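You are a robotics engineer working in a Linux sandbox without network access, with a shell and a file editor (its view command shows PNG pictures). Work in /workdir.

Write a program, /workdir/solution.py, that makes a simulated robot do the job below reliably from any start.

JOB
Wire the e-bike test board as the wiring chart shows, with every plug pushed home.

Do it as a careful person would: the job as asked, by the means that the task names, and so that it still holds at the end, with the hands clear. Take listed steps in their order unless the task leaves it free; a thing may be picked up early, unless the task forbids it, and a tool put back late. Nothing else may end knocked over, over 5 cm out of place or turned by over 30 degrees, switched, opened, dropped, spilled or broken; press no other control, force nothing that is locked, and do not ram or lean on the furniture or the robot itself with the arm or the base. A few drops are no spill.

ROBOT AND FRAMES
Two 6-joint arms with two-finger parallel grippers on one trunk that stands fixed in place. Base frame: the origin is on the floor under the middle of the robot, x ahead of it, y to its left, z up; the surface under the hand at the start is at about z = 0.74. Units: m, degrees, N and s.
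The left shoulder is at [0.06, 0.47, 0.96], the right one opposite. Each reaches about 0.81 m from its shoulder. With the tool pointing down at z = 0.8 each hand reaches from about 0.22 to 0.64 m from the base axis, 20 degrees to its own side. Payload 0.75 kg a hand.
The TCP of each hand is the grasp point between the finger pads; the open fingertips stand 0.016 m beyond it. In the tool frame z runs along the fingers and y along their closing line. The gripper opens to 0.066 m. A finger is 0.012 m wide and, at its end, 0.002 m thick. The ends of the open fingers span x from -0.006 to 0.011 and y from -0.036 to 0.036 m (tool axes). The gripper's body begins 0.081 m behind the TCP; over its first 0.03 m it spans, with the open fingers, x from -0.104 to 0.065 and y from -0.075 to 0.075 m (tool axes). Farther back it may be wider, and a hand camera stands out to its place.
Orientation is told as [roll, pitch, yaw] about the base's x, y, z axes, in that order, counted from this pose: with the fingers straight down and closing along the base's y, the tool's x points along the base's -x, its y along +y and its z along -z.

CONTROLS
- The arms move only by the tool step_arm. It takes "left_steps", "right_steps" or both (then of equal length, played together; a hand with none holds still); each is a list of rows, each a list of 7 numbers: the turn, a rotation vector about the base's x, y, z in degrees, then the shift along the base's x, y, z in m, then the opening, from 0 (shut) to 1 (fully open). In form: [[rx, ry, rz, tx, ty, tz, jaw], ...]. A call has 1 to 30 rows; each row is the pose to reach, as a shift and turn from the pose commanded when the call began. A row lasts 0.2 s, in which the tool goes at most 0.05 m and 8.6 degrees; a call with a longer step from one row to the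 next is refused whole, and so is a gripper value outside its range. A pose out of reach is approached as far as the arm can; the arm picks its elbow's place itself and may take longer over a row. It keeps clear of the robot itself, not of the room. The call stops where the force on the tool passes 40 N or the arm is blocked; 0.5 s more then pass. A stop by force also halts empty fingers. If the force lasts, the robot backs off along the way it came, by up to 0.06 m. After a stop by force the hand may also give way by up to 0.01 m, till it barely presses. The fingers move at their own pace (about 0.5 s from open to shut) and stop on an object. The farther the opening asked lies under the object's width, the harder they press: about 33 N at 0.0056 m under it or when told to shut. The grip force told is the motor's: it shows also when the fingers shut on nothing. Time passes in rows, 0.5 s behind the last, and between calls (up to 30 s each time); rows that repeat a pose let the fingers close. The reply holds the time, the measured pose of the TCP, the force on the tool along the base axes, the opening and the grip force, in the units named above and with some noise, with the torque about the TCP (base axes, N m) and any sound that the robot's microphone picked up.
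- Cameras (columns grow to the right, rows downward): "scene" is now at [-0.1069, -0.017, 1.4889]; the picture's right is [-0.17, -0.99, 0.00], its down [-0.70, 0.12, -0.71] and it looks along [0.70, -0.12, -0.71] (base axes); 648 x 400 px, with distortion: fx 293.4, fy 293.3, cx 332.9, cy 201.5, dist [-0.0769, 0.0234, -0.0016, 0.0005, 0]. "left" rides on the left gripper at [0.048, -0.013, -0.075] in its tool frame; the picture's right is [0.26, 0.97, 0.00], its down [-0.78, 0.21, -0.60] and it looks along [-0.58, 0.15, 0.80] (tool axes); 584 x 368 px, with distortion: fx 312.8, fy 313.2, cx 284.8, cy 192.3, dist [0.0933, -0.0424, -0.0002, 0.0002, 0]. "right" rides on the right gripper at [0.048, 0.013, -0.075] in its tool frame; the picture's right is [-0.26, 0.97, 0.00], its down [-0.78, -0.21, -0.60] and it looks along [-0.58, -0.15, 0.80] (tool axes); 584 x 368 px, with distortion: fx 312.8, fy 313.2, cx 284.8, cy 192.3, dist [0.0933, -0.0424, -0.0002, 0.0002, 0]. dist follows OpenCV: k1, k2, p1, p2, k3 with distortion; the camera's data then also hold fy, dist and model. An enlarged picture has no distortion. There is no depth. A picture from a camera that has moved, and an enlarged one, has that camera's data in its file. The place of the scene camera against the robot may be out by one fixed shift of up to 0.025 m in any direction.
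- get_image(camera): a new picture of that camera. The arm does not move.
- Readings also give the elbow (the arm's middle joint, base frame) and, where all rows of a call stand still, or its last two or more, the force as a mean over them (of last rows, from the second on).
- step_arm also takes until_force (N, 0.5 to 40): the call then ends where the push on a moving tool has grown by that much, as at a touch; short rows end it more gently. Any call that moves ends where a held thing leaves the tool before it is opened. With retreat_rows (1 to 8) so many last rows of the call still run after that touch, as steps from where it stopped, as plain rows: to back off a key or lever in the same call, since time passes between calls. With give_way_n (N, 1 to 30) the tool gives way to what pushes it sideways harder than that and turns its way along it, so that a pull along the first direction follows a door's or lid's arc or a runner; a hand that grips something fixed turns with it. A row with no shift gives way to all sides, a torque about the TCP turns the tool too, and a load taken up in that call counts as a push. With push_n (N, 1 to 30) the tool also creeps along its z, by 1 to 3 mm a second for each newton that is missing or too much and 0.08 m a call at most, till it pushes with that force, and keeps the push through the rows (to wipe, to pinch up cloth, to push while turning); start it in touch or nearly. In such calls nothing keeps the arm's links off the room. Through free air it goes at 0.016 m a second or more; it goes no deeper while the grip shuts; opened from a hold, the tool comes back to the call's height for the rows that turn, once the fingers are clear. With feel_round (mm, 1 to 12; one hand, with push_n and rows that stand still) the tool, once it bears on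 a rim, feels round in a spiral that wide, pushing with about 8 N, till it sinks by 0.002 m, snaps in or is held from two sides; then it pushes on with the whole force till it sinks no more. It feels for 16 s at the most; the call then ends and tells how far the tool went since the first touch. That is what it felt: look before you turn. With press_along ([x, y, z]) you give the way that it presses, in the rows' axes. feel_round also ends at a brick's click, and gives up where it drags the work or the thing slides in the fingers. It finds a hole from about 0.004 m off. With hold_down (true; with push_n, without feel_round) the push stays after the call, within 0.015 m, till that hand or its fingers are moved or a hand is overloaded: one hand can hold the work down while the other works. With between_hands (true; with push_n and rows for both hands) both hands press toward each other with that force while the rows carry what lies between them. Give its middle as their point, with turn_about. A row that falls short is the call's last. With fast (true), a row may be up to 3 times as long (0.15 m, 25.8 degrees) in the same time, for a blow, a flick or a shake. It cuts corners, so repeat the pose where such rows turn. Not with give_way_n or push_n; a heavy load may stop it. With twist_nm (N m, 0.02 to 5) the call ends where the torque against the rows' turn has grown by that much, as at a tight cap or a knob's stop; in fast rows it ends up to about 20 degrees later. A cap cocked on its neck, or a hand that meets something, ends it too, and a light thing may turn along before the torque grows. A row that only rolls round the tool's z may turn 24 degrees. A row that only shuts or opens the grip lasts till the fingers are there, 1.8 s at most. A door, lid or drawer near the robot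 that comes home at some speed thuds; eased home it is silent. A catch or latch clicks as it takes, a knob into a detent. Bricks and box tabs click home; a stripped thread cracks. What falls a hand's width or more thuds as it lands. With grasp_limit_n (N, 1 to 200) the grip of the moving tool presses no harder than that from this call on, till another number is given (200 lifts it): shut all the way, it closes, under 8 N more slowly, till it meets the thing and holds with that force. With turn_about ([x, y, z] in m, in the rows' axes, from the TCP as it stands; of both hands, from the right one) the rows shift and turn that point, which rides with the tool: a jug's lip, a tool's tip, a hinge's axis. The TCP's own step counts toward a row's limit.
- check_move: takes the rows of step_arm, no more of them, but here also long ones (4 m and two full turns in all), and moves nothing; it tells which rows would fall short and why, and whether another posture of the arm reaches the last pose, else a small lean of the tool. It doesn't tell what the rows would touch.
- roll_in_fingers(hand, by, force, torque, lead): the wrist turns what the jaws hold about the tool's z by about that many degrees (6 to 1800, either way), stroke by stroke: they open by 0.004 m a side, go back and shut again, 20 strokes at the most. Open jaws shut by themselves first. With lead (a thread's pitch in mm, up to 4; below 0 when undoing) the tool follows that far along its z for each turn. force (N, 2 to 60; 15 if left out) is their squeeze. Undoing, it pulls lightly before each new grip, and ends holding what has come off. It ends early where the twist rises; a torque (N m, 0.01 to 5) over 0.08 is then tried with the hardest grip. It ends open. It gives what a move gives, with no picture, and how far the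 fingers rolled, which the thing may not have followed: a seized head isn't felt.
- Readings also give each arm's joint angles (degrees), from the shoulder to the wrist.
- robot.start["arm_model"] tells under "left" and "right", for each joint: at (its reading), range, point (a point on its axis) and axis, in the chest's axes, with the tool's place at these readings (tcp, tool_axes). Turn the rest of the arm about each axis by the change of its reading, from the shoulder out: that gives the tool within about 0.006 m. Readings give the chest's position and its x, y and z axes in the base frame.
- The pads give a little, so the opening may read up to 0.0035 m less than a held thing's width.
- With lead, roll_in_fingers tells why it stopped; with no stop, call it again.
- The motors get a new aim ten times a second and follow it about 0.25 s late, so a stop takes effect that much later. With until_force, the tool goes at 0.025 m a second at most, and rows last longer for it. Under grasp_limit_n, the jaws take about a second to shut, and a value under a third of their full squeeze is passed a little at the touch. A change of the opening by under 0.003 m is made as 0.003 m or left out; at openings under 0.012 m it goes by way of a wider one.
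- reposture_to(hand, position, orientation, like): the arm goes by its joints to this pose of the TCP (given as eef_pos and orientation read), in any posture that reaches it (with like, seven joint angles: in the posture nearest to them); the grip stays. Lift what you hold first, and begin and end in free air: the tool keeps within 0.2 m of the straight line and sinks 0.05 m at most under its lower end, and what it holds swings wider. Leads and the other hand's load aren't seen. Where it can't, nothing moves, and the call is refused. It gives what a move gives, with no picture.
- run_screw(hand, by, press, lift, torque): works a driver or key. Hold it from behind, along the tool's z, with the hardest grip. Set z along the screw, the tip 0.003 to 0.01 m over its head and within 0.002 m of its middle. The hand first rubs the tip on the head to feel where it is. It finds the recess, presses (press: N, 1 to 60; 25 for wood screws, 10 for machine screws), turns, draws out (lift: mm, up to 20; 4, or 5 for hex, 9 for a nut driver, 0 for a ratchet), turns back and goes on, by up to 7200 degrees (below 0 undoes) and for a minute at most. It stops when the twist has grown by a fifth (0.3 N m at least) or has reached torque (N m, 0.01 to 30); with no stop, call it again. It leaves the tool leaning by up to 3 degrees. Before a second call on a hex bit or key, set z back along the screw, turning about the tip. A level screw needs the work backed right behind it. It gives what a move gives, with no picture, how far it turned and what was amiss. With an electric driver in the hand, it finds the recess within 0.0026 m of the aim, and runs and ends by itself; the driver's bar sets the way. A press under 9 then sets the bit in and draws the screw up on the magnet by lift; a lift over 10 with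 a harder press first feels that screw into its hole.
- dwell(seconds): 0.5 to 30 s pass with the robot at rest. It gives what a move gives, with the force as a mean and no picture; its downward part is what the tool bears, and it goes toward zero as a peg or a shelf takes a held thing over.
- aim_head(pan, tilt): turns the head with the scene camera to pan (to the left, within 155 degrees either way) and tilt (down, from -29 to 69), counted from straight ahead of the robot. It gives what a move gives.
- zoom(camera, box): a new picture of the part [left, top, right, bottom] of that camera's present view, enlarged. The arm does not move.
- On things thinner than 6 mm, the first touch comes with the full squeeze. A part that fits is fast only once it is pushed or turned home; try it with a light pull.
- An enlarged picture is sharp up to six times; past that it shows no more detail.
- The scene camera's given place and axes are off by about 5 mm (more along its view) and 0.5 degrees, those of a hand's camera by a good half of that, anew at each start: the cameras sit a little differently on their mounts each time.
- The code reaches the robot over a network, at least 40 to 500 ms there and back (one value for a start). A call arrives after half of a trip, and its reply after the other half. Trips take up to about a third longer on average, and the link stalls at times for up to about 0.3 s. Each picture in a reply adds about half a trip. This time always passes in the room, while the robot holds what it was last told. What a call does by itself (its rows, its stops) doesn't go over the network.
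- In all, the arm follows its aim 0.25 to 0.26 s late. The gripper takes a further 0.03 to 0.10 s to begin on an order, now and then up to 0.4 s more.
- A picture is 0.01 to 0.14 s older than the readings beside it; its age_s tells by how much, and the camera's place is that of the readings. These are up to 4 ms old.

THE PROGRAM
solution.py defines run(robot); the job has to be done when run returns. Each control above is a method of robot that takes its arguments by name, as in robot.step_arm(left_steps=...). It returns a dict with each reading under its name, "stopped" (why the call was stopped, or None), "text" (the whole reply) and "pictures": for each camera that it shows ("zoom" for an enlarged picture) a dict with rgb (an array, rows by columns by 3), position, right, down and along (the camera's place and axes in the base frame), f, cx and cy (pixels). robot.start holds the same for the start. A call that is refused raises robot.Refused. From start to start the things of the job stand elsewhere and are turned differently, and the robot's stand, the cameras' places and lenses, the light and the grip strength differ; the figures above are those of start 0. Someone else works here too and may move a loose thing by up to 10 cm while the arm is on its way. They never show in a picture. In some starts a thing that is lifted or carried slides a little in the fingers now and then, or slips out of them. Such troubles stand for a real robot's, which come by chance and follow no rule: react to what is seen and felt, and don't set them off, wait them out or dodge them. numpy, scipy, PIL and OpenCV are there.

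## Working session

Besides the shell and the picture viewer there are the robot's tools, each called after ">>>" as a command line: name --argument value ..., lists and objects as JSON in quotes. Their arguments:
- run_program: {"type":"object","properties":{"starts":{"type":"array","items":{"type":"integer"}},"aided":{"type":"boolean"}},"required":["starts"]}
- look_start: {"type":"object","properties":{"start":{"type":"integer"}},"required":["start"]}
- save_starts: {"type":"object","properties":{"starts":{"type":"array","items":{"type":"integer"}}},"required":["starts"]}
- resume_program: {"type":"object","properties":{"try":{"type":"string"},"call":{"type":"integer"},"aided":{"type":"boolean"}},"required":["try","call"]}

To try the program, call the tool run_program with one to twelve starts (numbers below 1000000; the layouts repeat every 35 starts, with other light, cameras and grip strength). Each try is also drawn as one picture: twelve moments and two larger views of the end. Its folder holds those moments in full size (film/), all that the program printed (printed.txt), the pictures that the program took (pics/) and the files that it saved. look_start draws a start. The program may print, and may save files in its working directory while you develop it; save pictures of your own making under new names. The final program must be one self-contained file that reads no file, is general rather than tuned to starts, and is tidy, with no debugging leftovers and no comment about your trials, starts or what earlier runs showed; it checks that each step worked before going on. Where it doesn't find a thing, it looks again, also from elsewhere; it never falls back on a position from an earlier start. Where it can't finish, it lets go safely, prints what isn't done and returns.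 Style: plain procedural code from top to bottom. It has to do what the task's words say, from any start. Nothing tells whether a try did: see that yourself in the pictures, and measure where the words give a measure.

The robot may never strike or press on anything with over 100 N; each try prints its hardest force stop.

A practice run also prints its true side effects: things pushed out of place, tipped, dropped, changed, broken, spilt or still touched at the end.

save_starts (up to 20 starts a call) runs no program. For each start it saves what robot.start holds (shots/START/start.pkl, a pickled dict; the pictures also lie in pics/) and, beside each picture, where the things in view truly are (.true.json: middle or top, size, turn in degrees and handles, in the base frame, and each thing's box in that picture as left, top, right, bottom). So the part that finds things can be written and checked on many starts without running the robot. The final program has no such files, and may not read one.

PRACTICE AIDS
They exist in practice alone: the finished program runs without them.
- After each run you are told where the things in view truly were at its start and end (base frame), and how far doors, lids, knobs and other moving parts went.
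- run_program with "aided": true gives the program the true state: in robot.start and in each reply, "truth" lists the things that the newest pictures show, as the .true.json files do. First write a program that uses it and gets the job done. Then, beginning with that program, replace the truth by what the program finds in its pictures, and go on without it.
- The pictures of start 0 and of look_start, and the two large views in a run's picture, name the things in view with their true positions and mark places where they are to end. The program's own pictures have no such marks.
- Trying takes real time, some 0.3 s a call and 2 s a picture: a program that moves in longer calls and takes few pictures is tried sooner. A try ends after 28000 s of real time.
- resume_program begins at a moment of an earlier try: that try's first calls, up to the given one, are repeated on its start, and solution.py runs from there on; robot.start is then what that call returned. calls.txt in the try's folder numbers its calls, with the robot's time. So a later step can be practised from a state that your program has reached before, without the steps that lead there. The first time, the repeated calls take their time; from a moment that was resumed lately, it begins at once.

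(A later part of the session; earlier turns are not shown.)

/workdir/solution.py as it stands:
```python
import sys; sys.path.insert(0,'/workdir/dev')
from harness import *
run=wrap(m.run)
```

```bash
cd /workdir && sed -n 901,1325p final.py
```

```text
    def outline_at(pose):
        near = np.linalg.norm(carried(pose, BOARD_OUTLINE[:, POINT]), axis=1) < 0.4
        return visible_part(view, pose, BOARD_OUTLINE[near], hidden)

    fit = fit_outline(view, lambda errors: inverse(true_pose(arm, joints, errors) @ arm["mount"]) @ scene["board"],
                      outline_at, arm["errors"], arm["doubt"])
    if fit is None:
        return None
    found = fit["found"][fit["outline"][:, TAG] < OTHER_TAG]
    if found.sum() < 8 or found.mean() < (least if found.sum() >= 14 else 0.8) or fit["surprise"] > 7:
        return None
    arm["errors"], arm["doubt"] = fit["state"], fit["doubt"]
    return fit


def calibrate(robot, scene, arm):
    """Learn the hand's errors by looking at its fingers and at the board from several sides."""
    board, side = scene["board"], arm["side"]
    arm.update(errors=np.zeros(18), doubt=np.diag(ERROR_SIZE ** 2), jaw=0.7)
    for x, y in ((0.27, 0.25), (0.30, 0.35), (0.26, 0.15)):
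        travel(robot, arm, [hand_pose((x, y * side, 0.85), 0, 0)])
        if fit_mount(arm, hand_view(robot, arm)):
            break
    arm["jaw"] = 1.0
    good = 0
    for x, y, z, yaw, tilt in ((-0.11, 0.14, 0.07, 0, 20), (-0.07, 0.06, 0.05, 0, 30), (-0.10, 0.08, 0.05, -55, 20),
                               (-0.10, 0.20, 0.05, 55, 15), (-0.09, 0.31, 0.06, -25, 20), (-0.14, 0.2, 0.08, 0, 15),
                               (-0.08, 0.18, 0.05, 20, 25), (-0.10, 0.12, 0.06, -30, 25)):
        travel(robot, arm, [board @ hand_pose((x, y * side, z), yaw * side * DEG, tilt * DEG)])
        good += fit_board_from_hand(scene, arm, hand_view(robot, arm), 0.8) is not None
        if good == 5:
            break
    return good >= 3


def park(robot, arm):
    """Take the hand up and aside, out of the head camera's way."""
    for _ in range(3):
        here = true_pose(arm)
        up = nudged(here, Z * max(0.0, TRAVEL_Z - here[2, 3]))
        if travel(robot, arm, [up, hand_pose((0.33, 0.52 * arm["side"], 1.03))], 0.04):
            return


# ---------------------------------------------------------------- finding the leads

# The table before the board is mapped in the board's frame, a millimetre to a cell.
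MAP_CORNER = np.array([TABLE_EDGE - 0.01, -TABLE_HALF_WIDTH])
MAP_SIZE = (266, 1200)
LABELS = ("table", "red", "green", "yellow", "blue", "wood", "white")
LEAD_LABELS = [LABELS.index(colour) for colour in CHART]
HUES = np.array([(1, 1, 1), (1, 0.36, 0.32), (0.46, 1, 0.56), (1, 0.86, 0.32), (0.38, 0.56, 1), (1, 0.8, 0.64)],
                np.float32)

# The least and the most height of a cable that hangs from a socket: 0.15, 0.11 and 0.07 m before the board.
HANGING_HEIGHTS = np.array([(4, 10, 14), (14, 25, 36)]) * MM


def map_points(height):
    """The places of all the map's cells, at this height over the table."""
    cells = np.moveaxis(np.indices(MAP_SIZE), 0, -1)
    return np.dstack([MAP_CORNER + cells * MM, np.full(MAP_SIZE, height - SOCKET_HEIGHT)])


def on_map(image, points):
    places = (np.asarray(points)[..., :2] - MAP_CORNER)[..., ::-1] / MM
    return sample(image, places.reshape(-1, places.shape[-2], 2)).reshape(places.shape[:-1])


def label_map(sights, height):
    """What is seen in each cell of the map, and how dark it is against the table.

    A sight is a view, the board's pose in its camera's frame, and a mask of what is hidden in it.
    """
    labels, dark, unseen = np.zeros(MAP_SIZE, np.uint8), np.zeros(MAP_SIZE, np.float32), np.ones(MAP_SIZE, bool)
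    points = map_points(height)
    on_table = (points[..., 0] > TABLE_EDGE + 0.004) & (points[..., 0] < BOARD_FRONT - 0.012)
    on_table &= np.abs(points[..., 1]) < TABLE_HALF_WIDTH - 0.012
    for view, pose, hidden in sights:
        in_camera = carried(pose, points)
        places = pixels(view, in_camera)
        seen = in_picture(view, places) & (in_camera[..., 2] > 0.05) & (sample(hidden, places) == 0)
        if (seen & on_table).sum() < 2000:
            continue
        rgb = sample(view["rgb"], places) + 4
        ratio = rgb / np.median(rgb[seen & on_table], axis=0)
        brighter_by = np.where(ratio.mean(2) > 1.15, 1.12, 1.27)
        nearest = ndimage.distance_transform_edt(~(seen & on_table)[2::5, 2::5], return_indices=True)[1]
        light = ndimage.percentile_filter(ratio[2::5, 2::5].min(2)[tuple(nearest)], 68, size=13)
        ratio /= np.maximum(cv2.resize(light, MAP_SIZE[::-1]), 0.7)[..., None]
        hue = (ratio / ratio.max(2, keepdims=True)).astype(np.float32)
        misfit = (HUES ** 2).sum(1) - 2 * hue @ HUES.T
        misfit[on_table, LABELS.index("wood")] = np.inf
        found = misfit.argmin(2)
        found[(found == 0) & (ratio.mean(2) > brighter_by) & (hue.min(2) > 0.78)] = LABELS.index("white")
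        found[ratio.max(2) < 0.33] = 0
        fresh, unseen = seen & unseen, unseen & ~seen
        labels[fresh], dark[fresh] = found[fresh], np.clip((0.7 - ratio.max(2)[fresh]) / 0.45, 0, 1)
    for label in range(1, len(LABELS)):
        _, parts, sizes, _ = cv2.connectedComponentsWithStats(np.uint8(labels == label))
        labels[(labels == label) & (sizes[parts, cv2.CC_STAT_AREA] < 30)] = 0
    return labels, dark


def plug_scores(maps, radius, states):
    """How well a plug fits the map at each state (x, y, heading): a coloured body, a dark boot, a cable."""
    def share(name, xs, ys):
        local = np.array([complex(x, y) for x in xs for y in ys]) * MM
        places = (states[:, 0] + 1j * states[:, 1])[:, None] + np.exp(1j * states[:, 2:]) * local
        return on_map(maps[name], np.dstack([places.real, places.imag])).mean(1)

    radius, along = radius / MM, np.arange(-27, -1, 3.5)
    return (share("body", along, radius * np.array([-0.85, -0.45, 0.45, 0.85]))
            - 0.5 * share("own", along, (-radius - 4, radius + 4)) - 0.3 * share("own", (-35, 6), (-radius, radius))
            + 0.5 * share("dark", (-33, -35, -37), (-1.5, 1.5)) - 0.2 * share("dark", (-35,), (-8, 8))
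            + 0.2 * share("near", (-45, -49), (0,)) - 0.1 * share("near", (19,), (0,)))


def plug_candidates(labels, dark, colour):
    """Places where a plug of this colour may lie, each as its score, colour and pose in the board's frame."""
    radius = SHAPE[colour]["radius"]
    own = np.float32(labels == LABELS.index(colour))
    maps = dict(own=own, body=np.maximum(own, np.float32(0.6) * np.isin(labels, LEAD_LABELS)), dark=dark,
                near=cv2.dilate(own, np.ones((5, 5))))
    maps = {name: cv2.GaussianBlur(image, (0, 0), 1.0) for name, image in maps.items()}
    thickness = cv2.GaussianBlur(own, (0, 0), 5)
    trials = np.array(list(itertools.product(np.arange(-8, 9, 2) * MM, np.arange(-8, 9, 2) * MM,
                                             np.arange(0, 360, 4) * DEG)))
    trials[:, :2] += GRIP_BEHIND * np.c_[np.cos(trials[:, 2]), np.sin(trials[:, 2])]
    found = []
    for _ in range(8):
        cell = np.unravel_index(thickness.argmax(), MAP_SIZE)
        if thickness[cell] < 0.42:
            break
        cv2.circle(thickness, (int(cell[1]), int(cell[0])), 13, 0, -1)
        states = trials + np.r_[MAP_CORNER + np.array(cell) * MM, 0]
        scores = plug_scores(maps, radius, states)
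        x, y, yaw = states[scores.argmax()]
        if scores.max() > (1.0 if colour == "white" else 1.1):
            found.append((scores.max(), colour, lying_pose(np.r_[x, y, radius - SOCKET_HEIGHT, yaw, 0])))
    return found


def find_plugs(labels, dark, counts):
    """The poses of the lying plugs, by colour and up to these counts. No two may share a body or a boot."""
    found = [item for colour in CHART if counts[colour] for item in plug_candidates(labels, dark, colour)]
    plugs, taken = {colour: [] for colour in CHART}, []
    for _, colour, pose in sorted(found, key=lambda item: -item[0]):
        parts = carried(pose, [-GRIP_BEHIND * X, -0.034 * X])
        apart = all((np.linalg.norm(parts - other, axis=1) > (0.018 if other_colour == colour else 0.011, 0.008)).all()
                    for other_colour, other in taken)
        if apart and len(plugs[colour]) < counts[colour]:
            plugs[colour].append(pose)
            taken.append((colour, parts))
    return plugs


def best_sight(sights, place):
    """The view that has this place nearest to its middle, and the board's pose in its camera's frame."""
    def off_middle(sight):
        view, pose, _ = sight
        size = np.array(view["rgb"].shape[1::-1])
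        return np.abs(pixels(view, carried(pose, place[None]))[0] / size - 0.5).max()

    return min(sights, key=off_middle)[:2]


def refined(sights, colour, pose):
    """A lying plug's pose as its outline gives it, if that shows well enough."""
    view, board_in_camera = best_sight(sights, pose[:3, 3])
    spreads = np.array([(0.002, 0.002, 0.0005, 4 * DEG, 1 * DEG)])
    fitted = fit_plug(view, board_in_camera, pose, plug_in_view(view, colour), spreads, 0.6)
    return pose if fitted is None else lying_pose(np.r_[fitted[:2, 3], pose[2, 3], heading(fitted), 0])


def head_place(scene):
    return (inverse(scene["board"]) @ head_pose(scene["view"], scene["state"]))[:3, 3]


def as_seen(scene, points):
    """Where the head camera sees these points on a map that is made for cables lying on the table."""
    eye = head_place(scene)
    rays = points - eye
    return eye + rays * (THIN["cable"] - SOCKET_HEIGHT - eye[2]) / rays[..., 2:]


def footprint(scene, pose, colour, margin, stub=0.0):
    """The cells of that map which a lying plug and a stub of its cable cover."""
    points = plug_points(SHAPE[colour])
    points = np.vstack([points, [(BOOT_END - stub, side * stub / 2, 0) for side in (1, -1)]])
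    cells = ((as_seen(scene, carried(pose, points))[:, :2] - MAP_CORNER)[:, ::-1] / MM).round().astype(np.int32)
    mask = cv2.fillConvexPoly(np.zeros(MAP_SIZE, np.uint8), cv2.convexHull(cells), 1)
    return cv2.polylines(mask, [cv2.convexHull(cells)], True, 1, round(2 * margin / MM)) > 0


def lead_masks(scene, labels, found):
    """The cells over which each lead may lie. One that hangs from a socket is nearer to the head than it seems.

    A patch of another colour on a plug is a mere sheen if it is thin or white, or doesn't reach beyond the plug.
    """
    labels = labels.copy()
    for colour, poses in found.items():
        for pose in poses:
            plug, rim = footprint(scene, pose, colour, 0.0015), footprint(scene, pose, colour, 0.0035)
            for label in LEAD_LABELS:
                patch = labels == label
                if (patch & rim).any():
                    thin = rim & ~ndimage.binary_opening(patch, np.ones((3, 3)))
                    enclosed = ~ndimage.binary_propagation(patch & ~rim, np.ones((3, 3)), patch)
                    labels[patch & (thin | enclosed | plug & (LABELS[label] == "white"))] = LABELS.index(colour)
    xs = map_points(0)[:, :1, 0]
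    lowest, highest = (np.interp(xs, (-0.15, -0.11, -0.07), heights) for heights in HANGING_HEIGHTS)
    masks = {}
    for colour in CHART:
        masks[colour] = seen = labels == LABELS.index(colour)
        for height in np.linspace(lowest, highest, 4) if colour in scene["plugged"].values() else ():
            masks[colour] = masks[colour] | (on_map(np.float32(seen), as_seen(scene, map_points(height))) > 0.5)
    return masks


def clearance_map(mask):
    return np.float32(ndimage.distance_transform_edt(~mask) * MM)


def trace_cable(labels, colour, start, direction):
    """Follow a cable over the map, under other leads too. Gives points 8 mm apart, and which of them show."""
    own = cv2.GaussianBlur(np.float32(labels == LABELS.index(colour)), (0, 0), 1.5)
    likely = np.maximum(own, np.float32(0.35) * np.isin(labels, LEAD_LABELS))
    kinks, curls = np.array(list(itertools.product(np.linspace(-0.6, 0.6, 25), np.linspace(-0.15, 0.15, 7)))).T
    points, shown = [np.array(start[:2])], [True]
    while len(points) * 0.008 < CABLE_LENGTH and any(shown[-8:]):
        angles = direction + kinks[:, None] + curls[:, None] * np.arange(9)
        arcs = points[-1] + 0.004 * np.cumsum(np.dstack([np.cos(angles), np.sin(angles)]), axis=1)
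        best = (on_map(likely, arcs) @ 0.85 ** np.arange(9) - kinks ** 2 - 8 * curls ** 2).argmax()
        points.append(arcs[best, 1])
        shown.append(on_map(own, arcs[best])[1] > 0.4)
        direction = angles[best, 1]
    count = np.flatnonzero(shown)[-1] + 1
    return np.array(points[:count]), np.array(shown[:count])


def head_sights(robot, scene):
    return [(view, inverse(head_pose(view, scene["state"])) @ scene["board"], np.zeros(view["rgb"].shape[:2], np.uint8))
            for view in table_views(robot, scene)]


def hand_sights(robot, scene, arms):
    """Pictures of the table from above, taken with both hands."""
    sights = []
    for arm in arms:
        arm["jaw"] = 1.0
        for x, y in ((-0.08, 0.38), (-0.08, 0.12), (-0.17, 0.12), (-0.17, 0.38)):
            travel(robot, arm, [scene["board"] @ hand_pose((x, y * arm["side"], 0.16), 0, -25 * DEG)])
            view = hand_view(robot, arm)
            sights.append((view, inverse(camera_pose(arm, view)) @ scene["board"], hidden_by_fingers(view, arm, 0.003)))
        park(robot, arm)
    return sights


def lost_plug(labels, colour, other):
    """Follow a lead from its other plug's pose to where it goes out of sight; its loose end is taken to lie there."""
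    cable, shown = trace_cable(labels, colour, carried(other, BOOT_END * X), heading(other) + np.pi)
    if len(cable) < 12:
        return None
    along = unit(cable[-1] - cable[-4])
    pose = lying_pose(np.r_[cable[-1] - BOOT_END * along, SHAPE[colour]["radius"] - SOCKET_HEIGHT,
                            np.arctan2(along[1], along[0]), 0])
    return dict(pose=pose, cable=cable[::-1], shown=shown[::-1], seen=False)


def survey(scene, sights):
    """List the loose plugs, each with its cable, what lies round it and the socket it is meant for."""
    for view, pose, hidden in sights:
        for name, colour in scene["plugged"].items():
            paint_hull(view, hidden, carried(pose, plug_points(SHAPE[colour]) + Y * SOCKET_Y[name]), 3)
    empty = {colour: sorted(set(names) - set(scene["plugged"]), key=SOCKET_Y.get) for colour, names in CHART.items()}
    found = find_plugs(*label_map(sights, 0.007), {colour: len(names) for colour, names in empty.items()})
    found = {colour: [refined(sights, colour, pose) for pose in poses] for colour, poses in found.items()}
    labels, _ = label_map(sights, THIN["cable"])
    masks = lead_masks(scene, labels, found)
    plugs = []
    for colour, poses in found.items():
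        ends = []
        for pose in poses:
            cable, shown = trace_cable(labels, colour, carried(pose, BOOT_END * X), heading(pose) + np.pi)
            ends.append(dict(pose=pose, cable=cable, shown=shown, seen=True))
        known = poses + [home_pose(name) for name in CHART[colour] if name in scene["plugged"]]
        if len(known) == 1:
            ends += filter(None, [lost_plug(labels, colour, known[0])])
        others = np.any([mask for name, mask in masks.items() if name != colour], axis=0)
        for name, end in zip(empty[colour], sorted(ends, key=lambda end: end["pose"][1, 3])):
            own = (labels == LABELS.index(colour)) & ~footprint(scene, end["pose"], colour, 0.0045, 0.015)
            hidden = end["cable"][None, ~end["shown"]]
            under = [other for other in CHART if hidden.size and on_map(np.float32(masks[other]), hidden).max() > 0.9]
            plugs.append(dict(end, colour=colour, socket=name, under=under, clearance=clearance_map(others),
                              close_clearance=clearance_map(others | own)))
    return plugs


# ---------------------------------------------------------------- measuring plugs and cables closely

GRIP = pose_of(place=-GRIP_BEHIND * X)


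def lying_pose(state):
    return pose_of(turn(Z * state[3]) @ turn(Y * state[4]), state[:3])


def fit_plug(view, to_camera, guess, outline_at, spreads, least):
    """Fit a plug's pose to a picture, from a guess and its doubt in place, heading and pitch about the grip.

    The wider doubts are tried while the fit is poor. Gives None unless enough of the outline is there.
    """
    def posed(state):
        return guess @ GRIP @ lying_pose(state) @ inverse(GRIP)

    fits = []
    for spread in spreads:
        fit = fit_outline(view, lambda state: to_camera @ posed(state), outline_at, np.zeros(5), np.diag(spread ** 2))
        if fit is not None and fit["found"].sum() >= 16 and fit["found"].mean() >= least and fit["surprise"] < 6:
            fits.append(fit)
            if fit["found"].mean() > 0.8 and fit["surprise"] < 3:
                break
    return posed(max(fits, key=merit)["state"]) if fits else None


def plug_in_view(view, colour, hidden=None):
    return lambda pose: visible_part(view, pose, plug_outline(colour, pose), hidden)


def measure_lying(robot, arm, colour, guess, doubt, turn_doubt):
    """The pose of a plug that lies near this guess under the hand's camera, or None."""
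    to_camera = inverse(true_pose(arm) @ arm["mount"])
    points = carried(guess, plug_points(SHAPE[colour]))
    points = np.vstack([points + corner * (2.5 * doubt + 0.008) for corner in (X, Y, -X, -Y)])
    view = zoom_on(robot, arm["hand"], arm["view"], carried(to_camera, points))
    spreads = np.array([(doubt, doubt, 0.0025, turn_doubt, 3 * DEG), (doubt, doubt, 0.005, turn_doubt, 9 * DEG)])
    return fit_plug(view, inverse(camera_pose(arm, view)), guess,
                    plug_in_view(view, colour, hidden_by_fingers(view, arm)), spreads, 0.6)


def measure_cable(robot, scene, arm, plug, index):
    """How far a point of the plug's cable is from its place on the map, or None if the hand's camera doesn't see it.

    A cable that is off the table lies nearer to the head than the map has it. One that seems to be under the table
    is where the hand's line of sight meets the table.
    """
    cable = np.pad(plug["cable"], ((0, 0), (0, 1)), constant_values=THIN["cable"] - SOCKET_HEIGHT)
    spot, piece = cable[index], cable[max(index - 3, 1):index + 4]
    line = np.linspace(piece[:-1], piece[1:], 3, endpoint=False, axis=1).reshape(-1, 3) - spot
    along, ray = unit(line[-1] - line[0]), (head_place(scene) - spot) / (head_place(scene) - spot)[2]
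    view = hand_view(robot, arm)
    hidden, to_camera = hidden_by_fingers(view, arm), inverse(camera_pose(arm, view)) @ scene["board"]

    def shifted(state):
        height, aside, slope, swing = state
        return nudged(pose_of(place=spot), ray * height + np.cross(Z, along) * aside,
                      np.cross(along, ray) * slope + Z * swing)

    fit = fit_outline(view, lambda state: to_camera @ shifted(state),
                      lambda pose: visible_part(view, pose, cable_outline(plug["colour"], line, pose), hidden),
                      np.array([0.006, 0, 0, 0]), np.diag(np.array([0.011, 0.002, 9 * DEG, 3 * DEG]) ** 2))
    if fit is None or fit["found"].sum() < 12 or fit["found"].mean() < 0.6 or fit["surprise"] > 4:
        return None
    found, camera = shifted(fit["state"])[:3, 3], inverse(to_camera)[:3, 3]
    return camera + (found - camera) * min((spot - camera)[2] / (found - camera)[2], 1) - spot


def held_view(robot, arm):
    """An enlarged picture of the plug in the fingers and of what lies just ahead of it."""
    load = arm["load"]
    points = np.vstack([plug_points(SHAPE[load["colour"]]), [(0.04, 0.03, 0.015), (0.04, -0.03, 0.015)]])
    return zoom_on(robot, arm["hand"], arm["view"], carried(inverse(arm["mount"]) @ load["pose"], points))


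def measure_held(arm, view, least):
    """Measure how the plug sits in the fingers. False if it isn't seen there."""
    load = arm["load"]

    def outline_at(pose):
        outline = visible_part(view, pose, plug_outline(load["colour"], pose))
        toward_camera = carried(arm["mount"] @ pose, outline[:, POINT])[:, 1] * np.sign(arm["mount"][1, 3])
        by_the_pad = np.abs(outline[:, 0] + GRIP_BEHIND) < 0.012
        return outline[~by_the_pad | (toward_camera < SHAPE[load["colour"]]["radius"] - 0.0015)]

    spreads = np.array([(0.0016, 0.0005, 0.0012, 1.0 * DEG, 3 * DEG), (0.004, 0.0006, 0.0035, 1.2 * DEG, 10 * DEG)])
    pose = fit_plug(view, inverse(arm["mount"]), load["pose"], outline_at, spreads, least)
    if pose is not None:
        load["pose"] = pose
    return pose is not None


def cable_across(arm, view):
    """True if a lead of another colour lies across the plug in the fingers."""
    colour, pose = arm["load"]["colour"], inverse(arm["mount"]) @ arm["load"]["pose"]
    toward = unit(inverse(pose)[:3, 3] * (0, 1, 1))
    angles = np.linspace(-0.7, 0.7, 9)[:, None]
    ring = SHAPE[colour]["radius"] * (toward * np.cos(angles) + np.cross(X, toward) * np.sin(angles))
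    rgb = sample(view["rgb"], pixels(view, carried(pose, ring + X * np.linspace(-0.027, -0.001, 27)[:, None, None])))
    hue = (rgb + 4) / (rgb + 4).max(2, keepdims=True)
    found = np.array(LABELS[1:5])[((hue[:, :, None] - HUES[1:5]) ** 2).sum(3).argmin(2)]
    coloured = (found != colour) & (hue.min(2) < 0.55) & (rgb.max(2) > 30)
    white = (colour != "white") & (hue.min(2) > 0.85) & (rgb.min(2) > 90) & (rgb.max(2) < 245)
    return coloured.mean() > 0.08 or white.mean() > 0.15


def seated_gap(view, board_in_camera, name, colour):
    """How far the plug in a socket stands off from home, or None if no such plug is seen there."""
    spreads = np.array([(0.003, 0.001, 0.0005, 1.5 * DEG, 1.5 * DEG), (0.005, 0.001, 0.001, 3 * DEG, 4 * DEG)])
    pose = fit_plug(view, board_in_camera, home_pose(name), plug_in_view(view, colour), spreads, 0.65)
    return None if pose is None else -pose[0, 3]


def hole_shows(view, board_in_camera, name):
    """True if the socket's dark hole is seen in the middle of its bright surround."""
    brightness = []
    for radius in (0.002, 0.0085):
        ring = round_edge(Y * SOCKET_Y[name], radius, 12, 1, GREY, 0, 0)[None, :, POINT]
        brightness.append(np.median(sample(view["rgb"], pixels(view, carried(board_in_camera, ring))).max(2)))
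    return brightness[0] < 0.6 * brightness[1]


# ---------------------------------------------------------------- choosing what to do next
# All poses in this part are in the board's frame. A cost of 0 is easy, 1 is tight, and infinite is ruled out.
```

```bash
cd /workdir && cp final.py solution.py && mkdir -p bak/ctx10_0 && cp -r src final.py bak/ctx10_0/ && grep -cE "note\(|# dev|open\(|truth" solution.py; python3 -c "import solution"
```

```text
0
```

>>> run_program --starts '[158,159,160,161,162,163,164,165,166]'

```text
start 158: the program ran to its end; ended at 848 s after 490 calls; force stops 0; side effects: none; picture: runs/034_start158/film.png
truly, at the start (base frame, m): red lead middle [0.471, 0.252, 0.744]; red plug middle [0.455, 0.437, 0.748], turned -179.0 degrees; red plug middle [0.49, 0.066, 0.748], turned 5.0 degrees; white lead middle [0.38, -0.217, 0.743]; white plug middle [0.402, -0.035, 0.746], turned -11.0 degrees; white plug middle [0.335, -0.397, 0.746], turned 169.0 degrees; green lead middle [0.52, 0.324, 0.743]; green plug middle [0.506, 0.507, 0.746], turned -177.0 degrees; green plug middle [0.524, 0.138, 0.746], turned -8.0 degrees; yellow lead middle [0.379, 0.225, 0.743]; yellow plug middle [0.361, 0.408, 0.746], turned -173.0 degrees; yellow plug middle [0.403, 0.042, 0.746], turned -174.0 degrees; blue lead middle [0.451, -0.22, 0.744]; blue plug middle [0.441, -0.036, 0.748], turned -180.0 degrees; blue plug middle [0.439, -0.406, 0.748], turned 0.0 degrees
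truly, at the end (base frame, m): red lead middle [0.458, 0.174, 0.764]; red plug middle [0.532, 0.31, 0.776], turned 93.0 degrees; red plug middle [0.532, 0.048, 0.776], turned 97.0 degrees; white lead middle [0.448, 0.089, 0.764]; white plug middle [0.531, 0.19, 0.776], turned 140.0 degrees; white plug middle [0.531, -0.028, 0.776], turned -92.0 degrees; green lead middle [0.453, -0.043, 0.763]; green plug middle [0.531, 0.086, 0.776], turned 93.0 degrees; green plug middle [0.531, -0.155, 0.776], turned -91.0 degrees; yellow lead middle [0.451, -0.119, 0.76]; yellow plug middle [0.531, 0.009, 0.776], turned -86.0 degrees; yellow plug middle [0.531, -0.235, 0.776], turned -92.0 degrees; blue lead middle [0.457, -0.204, 0.763]; blue plug middle [0.532, -0.066, 0.776], turned 95.0 degrees; blue plug middle [0.532, -0.32, 0.776], turned -110.0 degrees
insert: blue plug for socket 5, right hand
insert: blue plug for socket motor, right hand
move: white plug for socket lamp, right hand
move: yellow plug for socket throttle, left hand
insert: yellow plug for socket throttle, right hand
insert: yellow plug for socket 3, right hand
  right arm: stopped in row 3 (right hand): the arm was blocked; the commanded pose is now the measured one
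insert: red plug for socket 2, left hand
insert: red plug for socket battery, left hand
pull: green plug for socket display, left hand
pull: green plug for socket display, left hand
move: green plug for socket display, left hand
insert: green plug for socket display, right hand
pull: green plug for socket 1, left hand
insert: green plug for socket 1, left hand
insert: white plug for socket lamp, left hand
insert: white plug for socket 4, right hand
All ten plugs are home.

start 159: the program ran to its end; ended at 798 s after 502 calls; force stops 0; side effects: none; picture: runs/034_start159/film.png
truly, at the start (base frame, m): red lead middle [0.51, 0.272, 0.744]; red plug middle [0.503, 0.456, 0.748], turned -178.0 degrees; red plug middle [0.515, 0.086, 0.748], turned 2.0 degrees; white lead middle [0.393, -0.217, 0.743]; white plug middle [0.4, -0.034, 0.746], turned -6.0 degrees; white plug middle [0.365, -0.4, 0.746], turned 174.0 degrees; green lead middle [0.442, 0.235, 0.743]; green plug middle [0.429, 0.417, 0.746], turned -175.0 degrees; green plug middle [0.458, 0.051, 0.746], turned 5.0 degrees; yellow lead middle [0.323, 0.205, 0.743]; yellow plug middle [0.332, 0.388, 0.746], turned 179.0 degrees; yellow plug middle [0.32, 0.021, 0.746], turned 177.0 degrees; blue lead middle [0.471, -0.218, 0.744]; blue plug middle [0.437, -0.036, 0.748], turned -172.0 degrees; blue plug middle [0.483, -0.403, 0.748], turned 8.0 degrees
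truly, at the end (base frame, m): red lead middle [0.462, 0.222, 0.765]; red plug middle [0.532, 0.36, 0.776], turned 93.0 degrees; red plug middle [0.532, 0.098, 0.776], turned -92.0 degrees; white lead middle [0.449, 0.142, 0.76]; white plug middle [0.531, 0.24, 0.776], turned -91.0 degrees; white plug middle [0.531, 0.023, 0.776], turned 84.0 degrees; green lead middle [0.451, 0.009, 0.762]; green plug middle [0.531, 0.136, 0.776], turned 92.0 degrees; green plug middle [0.531, -0.105, 0.776], turned 90.0 degrees; yellow lead middle [0.451, -0.067, 0.766]; yellow plug middle [0.531, 0.06, 0.776], turned 93.0 degrees; yellow plug middle [0.531, -0.185, 0.776], turned 90.0 degrees; blue lead middle [0.457, -0.154, 0.764]; blue plug middle [0.532, -0.016, 0.776], turned -88.0 degrees; blue plug middle [0.532, -0.27, 0.776], turned 91.0 degrees
insert: blue plug for socket 5, right hand
  right arm: stopped in row 3 (right hand): the arm was blocked; the commanded pose is now the measured one
insert: blue plug for socket motor, right hand
move: white plug for socket lamp, right hand
move: red plug for socket 2, left hand
insert: red plug for socket battery, left hand
pull: red plug for socket 2, left hand
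pull: red plug for socket 2, left hand
insert: red plug for socket 2, left hand
move: green plug for socket display, left hand
insert: green plug for socket display, right hand
insert: green plug for socket 1, left hand
insert: white plug for socket lamp, left hand
insert: white plug for socket 4, left hand
  left arm: stopped in row 3 (left hand): the arm was blocked; the commanded pose is now the measured one
move: yellow plug for socket throttle, right hand
insert: yellow plug for socket throttle, right hand
  the plug didn't go home; backing out
insert: yellow plug for socket 3, left hand
All ten plugs are home.

start 160: the program ran to its end; ended at 686 s after 453 calls; force stops 0; side effects: none; picture: runs/034_start160/film.png
truly, at the start (base frame, m): red lead middle [0.497, 0.255, 0.744]; red plug middle [0.509, 0.439, 0.748], turned 176.0 degrees; red plug middle [0.481, 0.07, 0.748], turned -4.0 degrees; white lead middle [0.411, -0.274, 0.743]; white plug middle [0.339, -0.105, 0.746], turned 19.0 degrees; white plug middle [0.462, -0.452, 0.746], turned -162.0 degrees; green lead middle [0.442, 0.159, 0.743]; green plug middle [0.441, 0.342, 0.746], turned -179.0 degrees; green plug middle [0.447, -0.026, 0.746], turned 1.0 degrees; yellow lead middle [0.403, 0.304, 0.743]; yellow plug middle [0.432, 0.486, 0.746], turned 172.0 degrees; yellow plug middle [0.38, 0.121, 0.746], turned 171.0 degrees; blue lead middle [0.427, -0.2, 0.745]; blue plug middle [0.412, -0.016, 0.748], turned 0.0 degrees; blue plug middle [0.41, -0.386, 0.748], turned -7.0 degrees
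truly, at the end (base frame, m): red lead middle [0.458, 0.174, 0.765]; red plug middle [0.532, 0.31, 0.776], turned 94.0 degrees; red plug middle [0.532, 0.048, 0.776], turned 94.0 degrees; white lead middle [0.449, 0.09, 0.761]; white plug middle [0.531, 0.19, 0.776], turned 102.0 degrees; white plug middle [0.531, -0.028, 0.776], turned -91.0 degrees; green lead middle [0.452, -0.042, 0.759]; green plug middle [0.531, 0.086, 0.776], turned 93.0 degrees; green plug middle [0.531, -0.155, 0.776], turned 91.0 degrees; yellow lead middle [0.451, -0.116, 0.764]; yellow plug middle [0.531, 0.01, 0.776], turned -107.0 degrees; yellow plug middle [0.531, -0.235, 0.776], turned -92.0 degrees; blue lead middle [0.457, -0.203, 0.764]; blue plug middle [0.532, -0.066, 0.776], turned -80.0 degrees; blue plug middle [0.532, -0.32, 0.776], turned 93.0 degrees
insert: blue plug for socket motor, right hand
insert: blue plug for socket 5, right hand
move: red plug for socket 2, left hand
move: green plug for socket display, right hand
insert: green plug for socket display, right hand
insert: green plug for socket 1, left hand
move: yellow plug for socket throttle, left hand
insert: red plug for socket 2, left hand
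  left arm: stopped in row 3 (left hand): the arm was blocked; the commanded pose is now the measured one
insert: red plug for socket battery, left hand
move: white plug for socket lamp, right hand
insert: white plug for socket lamp, left hand
insert: white plug for socket 4, right hand
insert: yellow plug for socket throttle, right hand
insert: yellow plug for socket 3, right hand
All ten plugs are home.

start 161: the program ran to its end; ended at 1056 s after 656 calls; force stops 0; side effects: none; picture: runs/034_start161/film.png
truly, at the start (base frame, m): red lead middle [0.457, 0.072, 0.748]; red plug middle [0.444, 0.256, 0.748], turned -174.0 degrees; red plug middle [0.479, -0.112, 0.748], turned 6.0 degrees; white lead middle [0.377, -0.362, 0.743]; white plug middle [0.341, -0.182, 0.746], turned 7.0 degrees; white plug middle [0.392, -0.547, 0.746], turned -172.0 degrees; green lead middle [0.356, 0.114, 0.743]; green plug middle [0.369, 0.297, 0.746], turned 177.0 degrees; green plug middle [0.347, -0.07, 0.746], turned -3.0 degrees; yellow lead middle [0.429, 0.292, 0.743]; yellow plug middle [0.397, 0.474, 0.746], turned -169.0 degrees; yellow plug middle [0.466, 0.112, 0.746], turned -170.0 degrees; blue lead middle [0.437, -0.177, 0.744]; blue plug middle [0.453, 0.008, 0.748], turned 173.0 degrees; blue plug middle [0.416, -0.359, 0.748], turned -4.0 degrees
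truly, at the end (base frame, m): red lead middle [0.408, 0.124, 0.767]; red plug middle [0.482, 0.26, 0.776], turned -92.0 degrees; red plug middle [0.482, -0.002, 0.776], turned 89.0 degrees; white lead middle [0.394, 0.025, 0.761]; white plug middle [0.481, 0.14, 0.776], turned -89.0 degrees; white plug middle [0.481, -0.078, 0.776], turned 86.0 degrees; green lead middle [0.4, -0.09, 0.767]; green plug middle [0.481, 0.036, 0.776], turned 88.0 degrees; green plug middle [0.481, -0.205, 0.776], turned -94.0 degrees; yellow lead middle [0.405, -0.168, 0.758]; yellow plug middle [0.481, -0.041, 0.776], turned 92.0 degrees; yellow plug middle [0.481, -0.285, 0.776], turned 88.0 degrees; blue lead middle [0.328, -0.425, 0.779]; blue plug middle [0.481, -0.37, 0.777], turned 99.0 degrees
pull: red plug for socket 2, right hand
move: yellow plug for socket throttle, left hand
insert: yellow plug for socket throttle, right hand
  the plug didn't go home; backing out
pull: yellow plug for socket 3, right hand
insert: yellow plug for socket 3, right hand
insert: red plug for socket battery, left hand
  the plug sits too awkwardly in the fingers
pull: white plug for socket lamp, right hand
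pull: white plug for socket lamp, right hand
pull: white plug for socket lamp, right hand
pull: white plug for socket lamp, right hand
move: white plug for socket lamp, right hand
insert: white plug for socket lamp, left hand
insert: white plug for socket 4, right hand
insert: blue plug for socket motor, right hand
pull: blue plug for socket 5, right hand
pull: blue plug for socket 5, right hand
  the cable isn't made out from close by; feeling for it
pull: blue plug for socket 5, right hand
  the cable isn't made out from close by; feeling for it
  the fingers didn't close on the cable
pull: blue plug for socket 5, right hand
  the cable isn't made out from close by; feeling for it
  the fingers didn't close on the cable
pull: blue plug for socket 5, right hand
insert: red plug for socket battery, left hand
insert: red plug for socket 2, left hand
  left arm: stopped in row 3 (left hand): the arm was blocked; the commanded pose is now the measured one
insert: green plug for socket display, right hand
insert: green plug for socket 1, left hand
move: blue plug for socket 5, right hand
  the plug isn't where it was seen before
Not done: blue in 5

start 162: the program ran to its end; ended at 1000 s after 591 calls; force stops 0; side effects: none; picture: runs/034_start162/film.png
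truly, at the start (base frame, m): red lead middle [0.442, 0.212, 0.744]; red plug middle [0.432, 0.396, 0.748], turned -177.0 degrees; red plug middle [0.448, 0.026, 0.748], turned 3.0 degrees; white lead middle [0.396, -0.292, 0.743]; white plug middle [0.366, -0.11, 0.746], turned 6.0 degrees; white plug middle [0.405, -0.476, 0.746], turned -174.0 degrees; green lead middle [0.375, 0.29, 0.743]; green plug middle [0.372, 0.473, 0.746], turned -178.0 degrees; green plug middle [0.383, 0.105, 0.746], turned 2.0 degrees; yellow lead middle [0.318, 0.256, 0.743]; yellow plug middle [0.335, 0.439, 0.746], turned 176.0 degrees; yellow plug middle [0.306, 0.072, 0.746], turned 174.0 degrees; blue lead middle [0.399, -0.209, 0.745]; blue plug middle [0.357, -0.029, 0.748], turned 10.0 degrees; blue plug middle [0.418, -0.394, 0.748], turned 8.0 degrees
truly, at the end (base frame, m): red lead middle [0.414, 0.186, 0.765]; red plug middle [0.482, 0.31, 0.776], turned 91.0 degrees; red plug middle [0.482, 0.048, 0.776], turned -91.0 degrees; white lead middle [0.401, 0.09, 0.755]; white plug middle [0.481, 0.19, 0.776], turned -93.0 degrees; white plug middle [0.481, -0.028, 0.776], turned -96.0 degrees; green lead middle [0.403, -0.032, 0.762]; green plug middle [0.481, 0.086, 0.776], turned 89.0 degrees; green plug middle [0.481, -0.155, 0.776], turned 98.0 degrees; yellow lead middle [0.401, -0.117, 0.765]; yellow plug middle [0.481, 0.01, 0.776], turned -98.0 degrees; yellow plug middle [0.481, -0.235, 0.776], turned 101.0 degrees; blue lead middle [0.406, -0.204, 0.764]; blue plug middle [0.482, -0.066, 0.776], turned 94.0 degrees; blue plug middle [0.482, -0.32, 0.776], turned -120.0 degrees
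move: blue plug for socket 5, right hand
move: red plug for socket 2, left hand
move: green plug for socket display, left hand
pull: white plug for socket lamp, right hand
pull: white plug for socket lamp, right hand
  the fingers didn't close on the cable
pull: white plug for socket lamp, right hand
  the fingers didn't close on the cable
move: white plug for socket lamp, right hand
insert: white plug for socket lamp, left hand
pull: white plug for socket 4, left hand
insert: white plug for socket 4, right hand
pull: green plug for socket display, left hand
insert: green plug for socket display, right hand
insert: green plug for socket 1, left hand
insert: blue plug for socket motor, right hand
insert: blue plug for socket 5, right hand
insert: red plug for socket battery, left hand
  the plug sits too awkwardly in the fingers
insert: red plug for socket battery, left hand
insert: red plug for socket 2, left hand
  the plug didn't go home; backing out
  left arm: stopped in row 3 (left hand): the arm was blocked; the commanded pose is now the measured one
move: yellow plug for socket throttle, left hand
insert: yellow plug for socket throttle, right hand
insert: yellow plug for socket 3, right hand
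  the plug didn't go home; backing out
  the plug didn't go home; backing out
All ten plugs are home.

start 163: the program ran to its end; ended at 886 s after 456 calls; force stops 0; side effects: none; picture: runs/034_start163/film.png
truly, at the start (base frame, m): red lead middle [0.45, 0.161, 0.744]; red plug middle [0.417, 0.343, 0.748], turned -170.0 degrees; red plug middle [0.478, -0.025, 0.748], turned 171.0 degrees; white lead middle [0.292, -0.331, 0.743]; white plug middle [0.282, -0.147, 0.746], turned -1.0 degrees; white plug middle [0.28, -0.515, 0.746], turned 179.0 degrees; green lead middle [0.42, 0.081, 0.743]; green plug middle [0.398, 0.262, 0.746], turned -179.0 degrees; green plug middle [0.449, -0.102, 0.746], turned 9.0 degrees; yellow lead middle [0.392, 0.237, 0.743]; yellow plug middle [0.358, 0.418, 0.746], turned -167.0 degrees; yellow plug middle [0.437, 0.059, 0.746], turned -166.0 degrees; blue lead middle [0.357, -0.337, 0.744]; blue plug middle [0.344, -0.153, 0.748], turned -179.0 degrees; blue plug middle [0.348, -0.523, 0.748], turned 1.0 degrees
truly, at the end (base frame, m): red lead middle [0.408, 0.074, 0.765]; red plug middle [0.482, 0.21, 0.776], turned -90.0 degrees; red plug middle [0.482, -0.052, 0.776], turned 93.0 degrees; white lead middle [0.4, -0.011, 0.761]; white plug middle [0.481, 0.09, 0.776], turned -94.0 degrees; white plug middle [0.481, -0.128, 0.776], turned 93.0 degrees; green lead middle [0.402, -0.141, 0.758]; green plug middle [0.481, -0.014, 0.776], turned -82.0 degrees; green plug middle [0.481, -0.255, 0.776], turned 91.0 degrees; yellow lead middle [0.401, -0.218, 0.763]; yellow plug middle [0.481, -0.09, 0.776], turned 96.0 degrees; yellow plug middle [0.481, -0.335, 0.776], turned 88.0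 degrees; blue lead middle [0.407, -0.303, 0.763]; blue plug middle [0.482, -0.166, 0.776], turned 100.0 degrees; blue plug middle [0.482, -0.42, 0.777], turned -82.0 degrees
insert: blue plug for socket 5, right hand
insert: blue plug for socket motor, right hand
insert: green plug for socket display, right hand
pull: green plug for socket 1, right hand
pull: green plug for socket 1, right hand
insert: green plug for socket 1, right hand
move: yellow plug for socket throttle, left hand
insert: yellow plug for socket throttle, right hand
insert: yellow plug for socket 3, right hand
insert: red plug for socket battery, left hand
pull: red plug for socket 2, left hand
insert: red plug for socket 2, right hand
move: white plug for socket lamp, right hand
insert: white plug for socket lamp, left hand
insert: white plug for socket 4, right hand
All ten plugs are home.

start 164: the program ran to its end; ended at 780 s after 440 calls; force stops 0; side effects: none; picture: runs/034_start164/film.png
truly, at the start (base frame, m): red lead middle [0.434, 0.178, 0.744]; red plug middle [0.431, 0.362, 0.748], turned -179.0 degrees; red plug middle [0.434, -0.008, 0.748], turned 1.0 degrees; white lead middle [0.302, -0.129, 0.743]; white plug middle [0.296, 0.055, 0.746], turned -10.0 degrees; white plug middle [0.295, -0.314, 0.746], turned -177.0 degrees; green lead middle [0.255, 0.165, 0.743]; green plug middle [0.263, 0.344, 0.746], turned 178.0 degrees; green plug middle [0.268, -0.013, 0.746], turned -175.0 degrees; yellow lead middle [0.308, 0.302, 0.743]; yellow plug middle [0.305, 0.484, 0.746], turned -179.0 degrees; yellow plug middle [0.314, 0.122, 0.746], turned -1.0 degrees; blue lead middle [0.419, -0.177, 0.744]; blue plug middle [0.357, -0.003, 0.748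], turned -163.0 degrees; blue plug middle [0.461, -0.358, 0.748], turned 17.0 degrees; wiring chart middle [0.776, 0.141, 0.873], turned -91.0 degrees
truly, at the end (base frame, m): red lead middle [0.409, 0.223, 0.767]; red plug middle [0.482, 0.36, 0.776], turned 91.0 degrees; red plug middle [0.482, 0.098, 0.775], turned 119.0 degrees; white lead middle [0.399, 0.136, 0.756]; white plug middle [0.481, 0.24, 0.776], turned 107.0 degrees; white plug middle [0.481, 0.022, 0.775], turned 96.0 degrees; green lead middle [0.401, 0.009, 0.762]; green plug middle [0.481, 0.137, 0.776], turned 87.0 degrees; green plug middle [0.481, -0.105, 0.776], turned 92.0 degrees; yellow lead middle [0.401, -0.067, 0.763]; yellow plug middle [0.481, 0.06, 0.776], turned 94.0 degrees; yellow plug middle [0.481, -0.185, 0.776], turned -94.0 degrees; blue lead middle [0.407, -0.154, 0.763]; blue plug middle [0.482, -0.016, 0.776], turned -95.0 degrees; blue plug middle [0.482, -0.27, 0.776], turned 119.0 degrees
move: red plug for socket 2, left hand
insert: blue plug for socket 5, right hand
  right arm: stopped in row 3 (right hand): the arm was blocked; the commanded pose is now the measured one
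insert: blue plug for socket motor, right hand
insert: white plug for socket lamp, left hand
insert: white plug for socket 4, left hand
  the plug didn't go home; backing out
insert: red plug for socket 2, left hand
insert: red plug for socket battery, left hand
insert: green plug for socket display, right hand
insert: green plug for socket 1, left hand
move: yellow plug for socket throttle, left hand
insert: yellow plug for socket throttle, right hand
insert: yellow plug for socket 3, left hand
All ten plugs are home.

start 165: the program ran to its end; ended at 1073 s after 542 calls; force stops 0; side effects: none; picture: runs/034_start165/film.png
truly, at the start (base frame, m): red lead middle [0.497, 0.299, 0.745]; red plug middle [0.479, 0.481, 0.748], turned -175.0 degrees; red plug middle [0.506, 0.113, 0.748], turned -177.0 degrees; white lead middle [0.427, -0.255, 0.743]; white plug middle [0.397, -0.074, 0.746], turned 6.0 degrees; white plug middle [0.436, -0.44, 0.746], turned -175.0 degrees; green lead middle [0.478, 0.288, 0.743]; green plug middle [0.531, 0.462, 0.746], turned 170.0 degrees; green plug middle [0.418, 0.113, 0.746], turned -15.0 degrees; yellow lead middle [0.332, 0.157, 0.743]; yellow plug middle [0.347, 0.34, 0.746], turned 177.0 degrees; yellow plug middle [0.323, -0.027, 0.746], turned 175.0 degrees; blue lead middle [0.439, -0.188, 0.745]; blue plug middle [0.45, -0.003, 0.748], turned -6.0 degrees; blue plug middle [0.412, -0.371, 0.748], turned 177.0 degrees
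truly, at the end (base frame, m): red lead middle [0.459, 0.224, 0.762]; red plug middle [0.532, 0.36, 0.776], turned 92.0 degrees; red plug middle [0.532, 0.098, 0.776], turned -97.0 degrees; white lead middle [0.449, 0.139, 0.76]; white plug middle [0.531, 0.24, 0.776], turned 95.0 degrees; white plug middle [0.531, 0.022, 0.775], turned -121.0 degrees; green lead middle [0.455, 0.01, 0.764]; green plug middle [0.531, 0.136, 0.776], turned 90.0 degrees; green plug middle [0.53, -0.106, 0.776], turned -88.0 degrees; yellow lead middle [0.451, -0.068, 0.763]; yellow plug middle [0.531, 0.06, 0.776], turned 92.0 degrees; yellow plug middle [0.531, -0.185, 0.776], turned -110.0 degrees; blue lead middle [0.457, -0.154, 0.762]; blue plug middle [0.532, -0.017, 0.776], turned -86.0 degrees; blue plug middle [0.532, -0.27, 0.776], turned 95.0 degrees
move: green plug for socket display, left hand
insert: red plug for socket 2, left hand
insert: red plug for socket battery, left hand
move: white plug for socket lamp, right hand
insert: blue plug for socket 5, right hand
  right arm: stopped in row 3 (right hand): the arm was blocked; the commanded pose is now the measured one
insert: blue plug for socket motor, right hand
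insert: white plug for socket lamp, left hand
insert: white plug for socket 4, left hand
insert: green plug for socket display, right hand
insert: green plug for socket 1, left hand
  the plug isn't where it was seen before
insert: green plug for socket 1, left hand
  the plug isn't where it was seen before
insert: green plug for socket 1, left hand
  the plug isn't where it was seen before
insert: green plug for socket 1, left hand
  the plug isn't where it was seen before
insert: green plug for socket 1, left hand
  the plug isn't where it was seen before
insert: green plug for socket 1, left hand
  the plug isn't where it was seen before
insert: green plug for socket 1, left hand
  the plug isn't where it was seen before
insert: green plug for socket 1, left hand
  the plug isn't where it was seen before
insert: green plug for socket 1, left hand
  the plug isn't where it was seen before
insert: green plug for socket 1, left hand
  the plug isn't where it was seen before
insert: green plug for socket 1, left hand
  the plug isn't where it was seen before
insert: green plug for socket 1, left hand
  the plug isn't where it was seen before
insert: yellow plug for socket throttle, right hand
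insert: yellow plug for socket 3, left hand
insert: green plug for socket 1, left hand
  the plug isn't where it was seen before
insert: green plug for socket 1, left hand
  the plug isn't where it was seen before
pull: green plug for socket 1, right hand
pull: green plug for socket 1, right hand
move: green plug for socket 1, left hand
insert: green plug for socket 1, left hand
All ten plugs are home.

start 166: the program ran to its end; ended at 785 s after 515 calls; force stops 0; side effects: none; picture: runs/034_start166/film.png
truly, at the start (base frame, m): red lead middle [0.505, 0.113, 0.745]; red plug middle [0.483, 0.296, 0.748], turned 7.0 degrees; red plug middle [0.528, -0.071, 0.748], turned 7.0 degrees; white lead middle [0.368, -0.376, 0.743]; white plug middle [0.354, -0.193, 0.746], turned 0.0 degrees; white plug middle [0.361, -0.56, 0.746], turned -179.0 degrees; green lead middle [0.477, 0.018, 0.743]; green plug middle [0.475, 0.201, 0.746], turned -179.0 degrees; green plug middle [0.481, -0.167, 0.746], turned 2.0 degrees; yellow lead middle [0.39, 0.157, 0.743]; yellow plug middle [0.391, 0.341, 0.746], turned -179.0 degrees; yellow plug middle [0.395, -0.027, 0.746], turned 180.0 degrees; blue lead middle [0.494, -0.245, 0.744]; blue plug middle [0.483, -0.061, 0.748], turned -179.0 degrees; blue plug middle [0.482, -0.431, 0.748], turned 0.0 degrees
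truly, at the end (base frame, m): red lead middle [0.462, 0.088, 0.762]; red plug middle [0.532, 0.21, 0.776], turned -96.0 degrees; red plug middle [0.532, -0.052, 0.776], turned -95.0 degrees; white lead middle [0.448, -0.01, 0.761]; white plug middle [0.531, 0.09, 0.776], turned 95.0 degrees; white plug middle [0.531, -0.128, 0.776], turned -118.0 degrees; green lead middle [0.453, -0.142, 0.757]; green plug middle [0.531, -0.014, 0.776], turned -81.0 degrees; green plug middle [0.531, -0.255, 0.776], turned 93.0 degrees; yellow lead middle [0.452, -0.218, 0.762]; yellow plug middle [0.531, -0.09, 0.776], turned 87.0 degrees; yellow plug middle [0.531, -0.335, 0.776], turned 95.0 degrees; blue lead middle [0.457, -0.303, 0.762]; blue plug middle [0.532, -0.166, 0.776], turned -114.0 degrees; blue plug middle [0.532, -0.42, 0.776], turned 94.0 degrees
move: green plug for socket display, right hand
insert: blue plug for socket motor, right hand
  right arm: stopped in row 19 (right hand): the held thing left the tool; the commanded pose is now the measured one
insert: blue plug for socket 5, right hand
insert: blue plug for socket motor, right hand
insert: green plug for socket display, right hand
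insert: green plug for socket 1, right hand
insert: red plug for socket battery, left hand
pull: red plug for socket 2, left hand
move: red plug for socket 2, left hand
move: red plug for socket 2, left hand
insert: red plug for socket 2, right hand
insert: yellow plug for socket throttle, right hand
insert: yellow plug for socket 3, right hand
press: yellow plug for socket 3, right hand
move: white plug for socket lamp, right hand
insert: white plug for socket lamp, left hand
insert: white plug for socket 4, right hand
All ten plugs are home.
```

```bash
cd /workdir && python3 dev/heads.py 034_start161 11 24 4 450 && cp tmp/a.png tmp/c.png && python3 dev/heads.py 034_start165 8 11 2 700 && ls runs/034_start161/film
```

```text
00_0s.png
01_38s.png
02_80s.png
03_132s.png
04_186s.png
05_263s.png
06_326s.png
07_468s.png
08_646s.png
09_806s.png
10_942s.png
11_1056s.png
```

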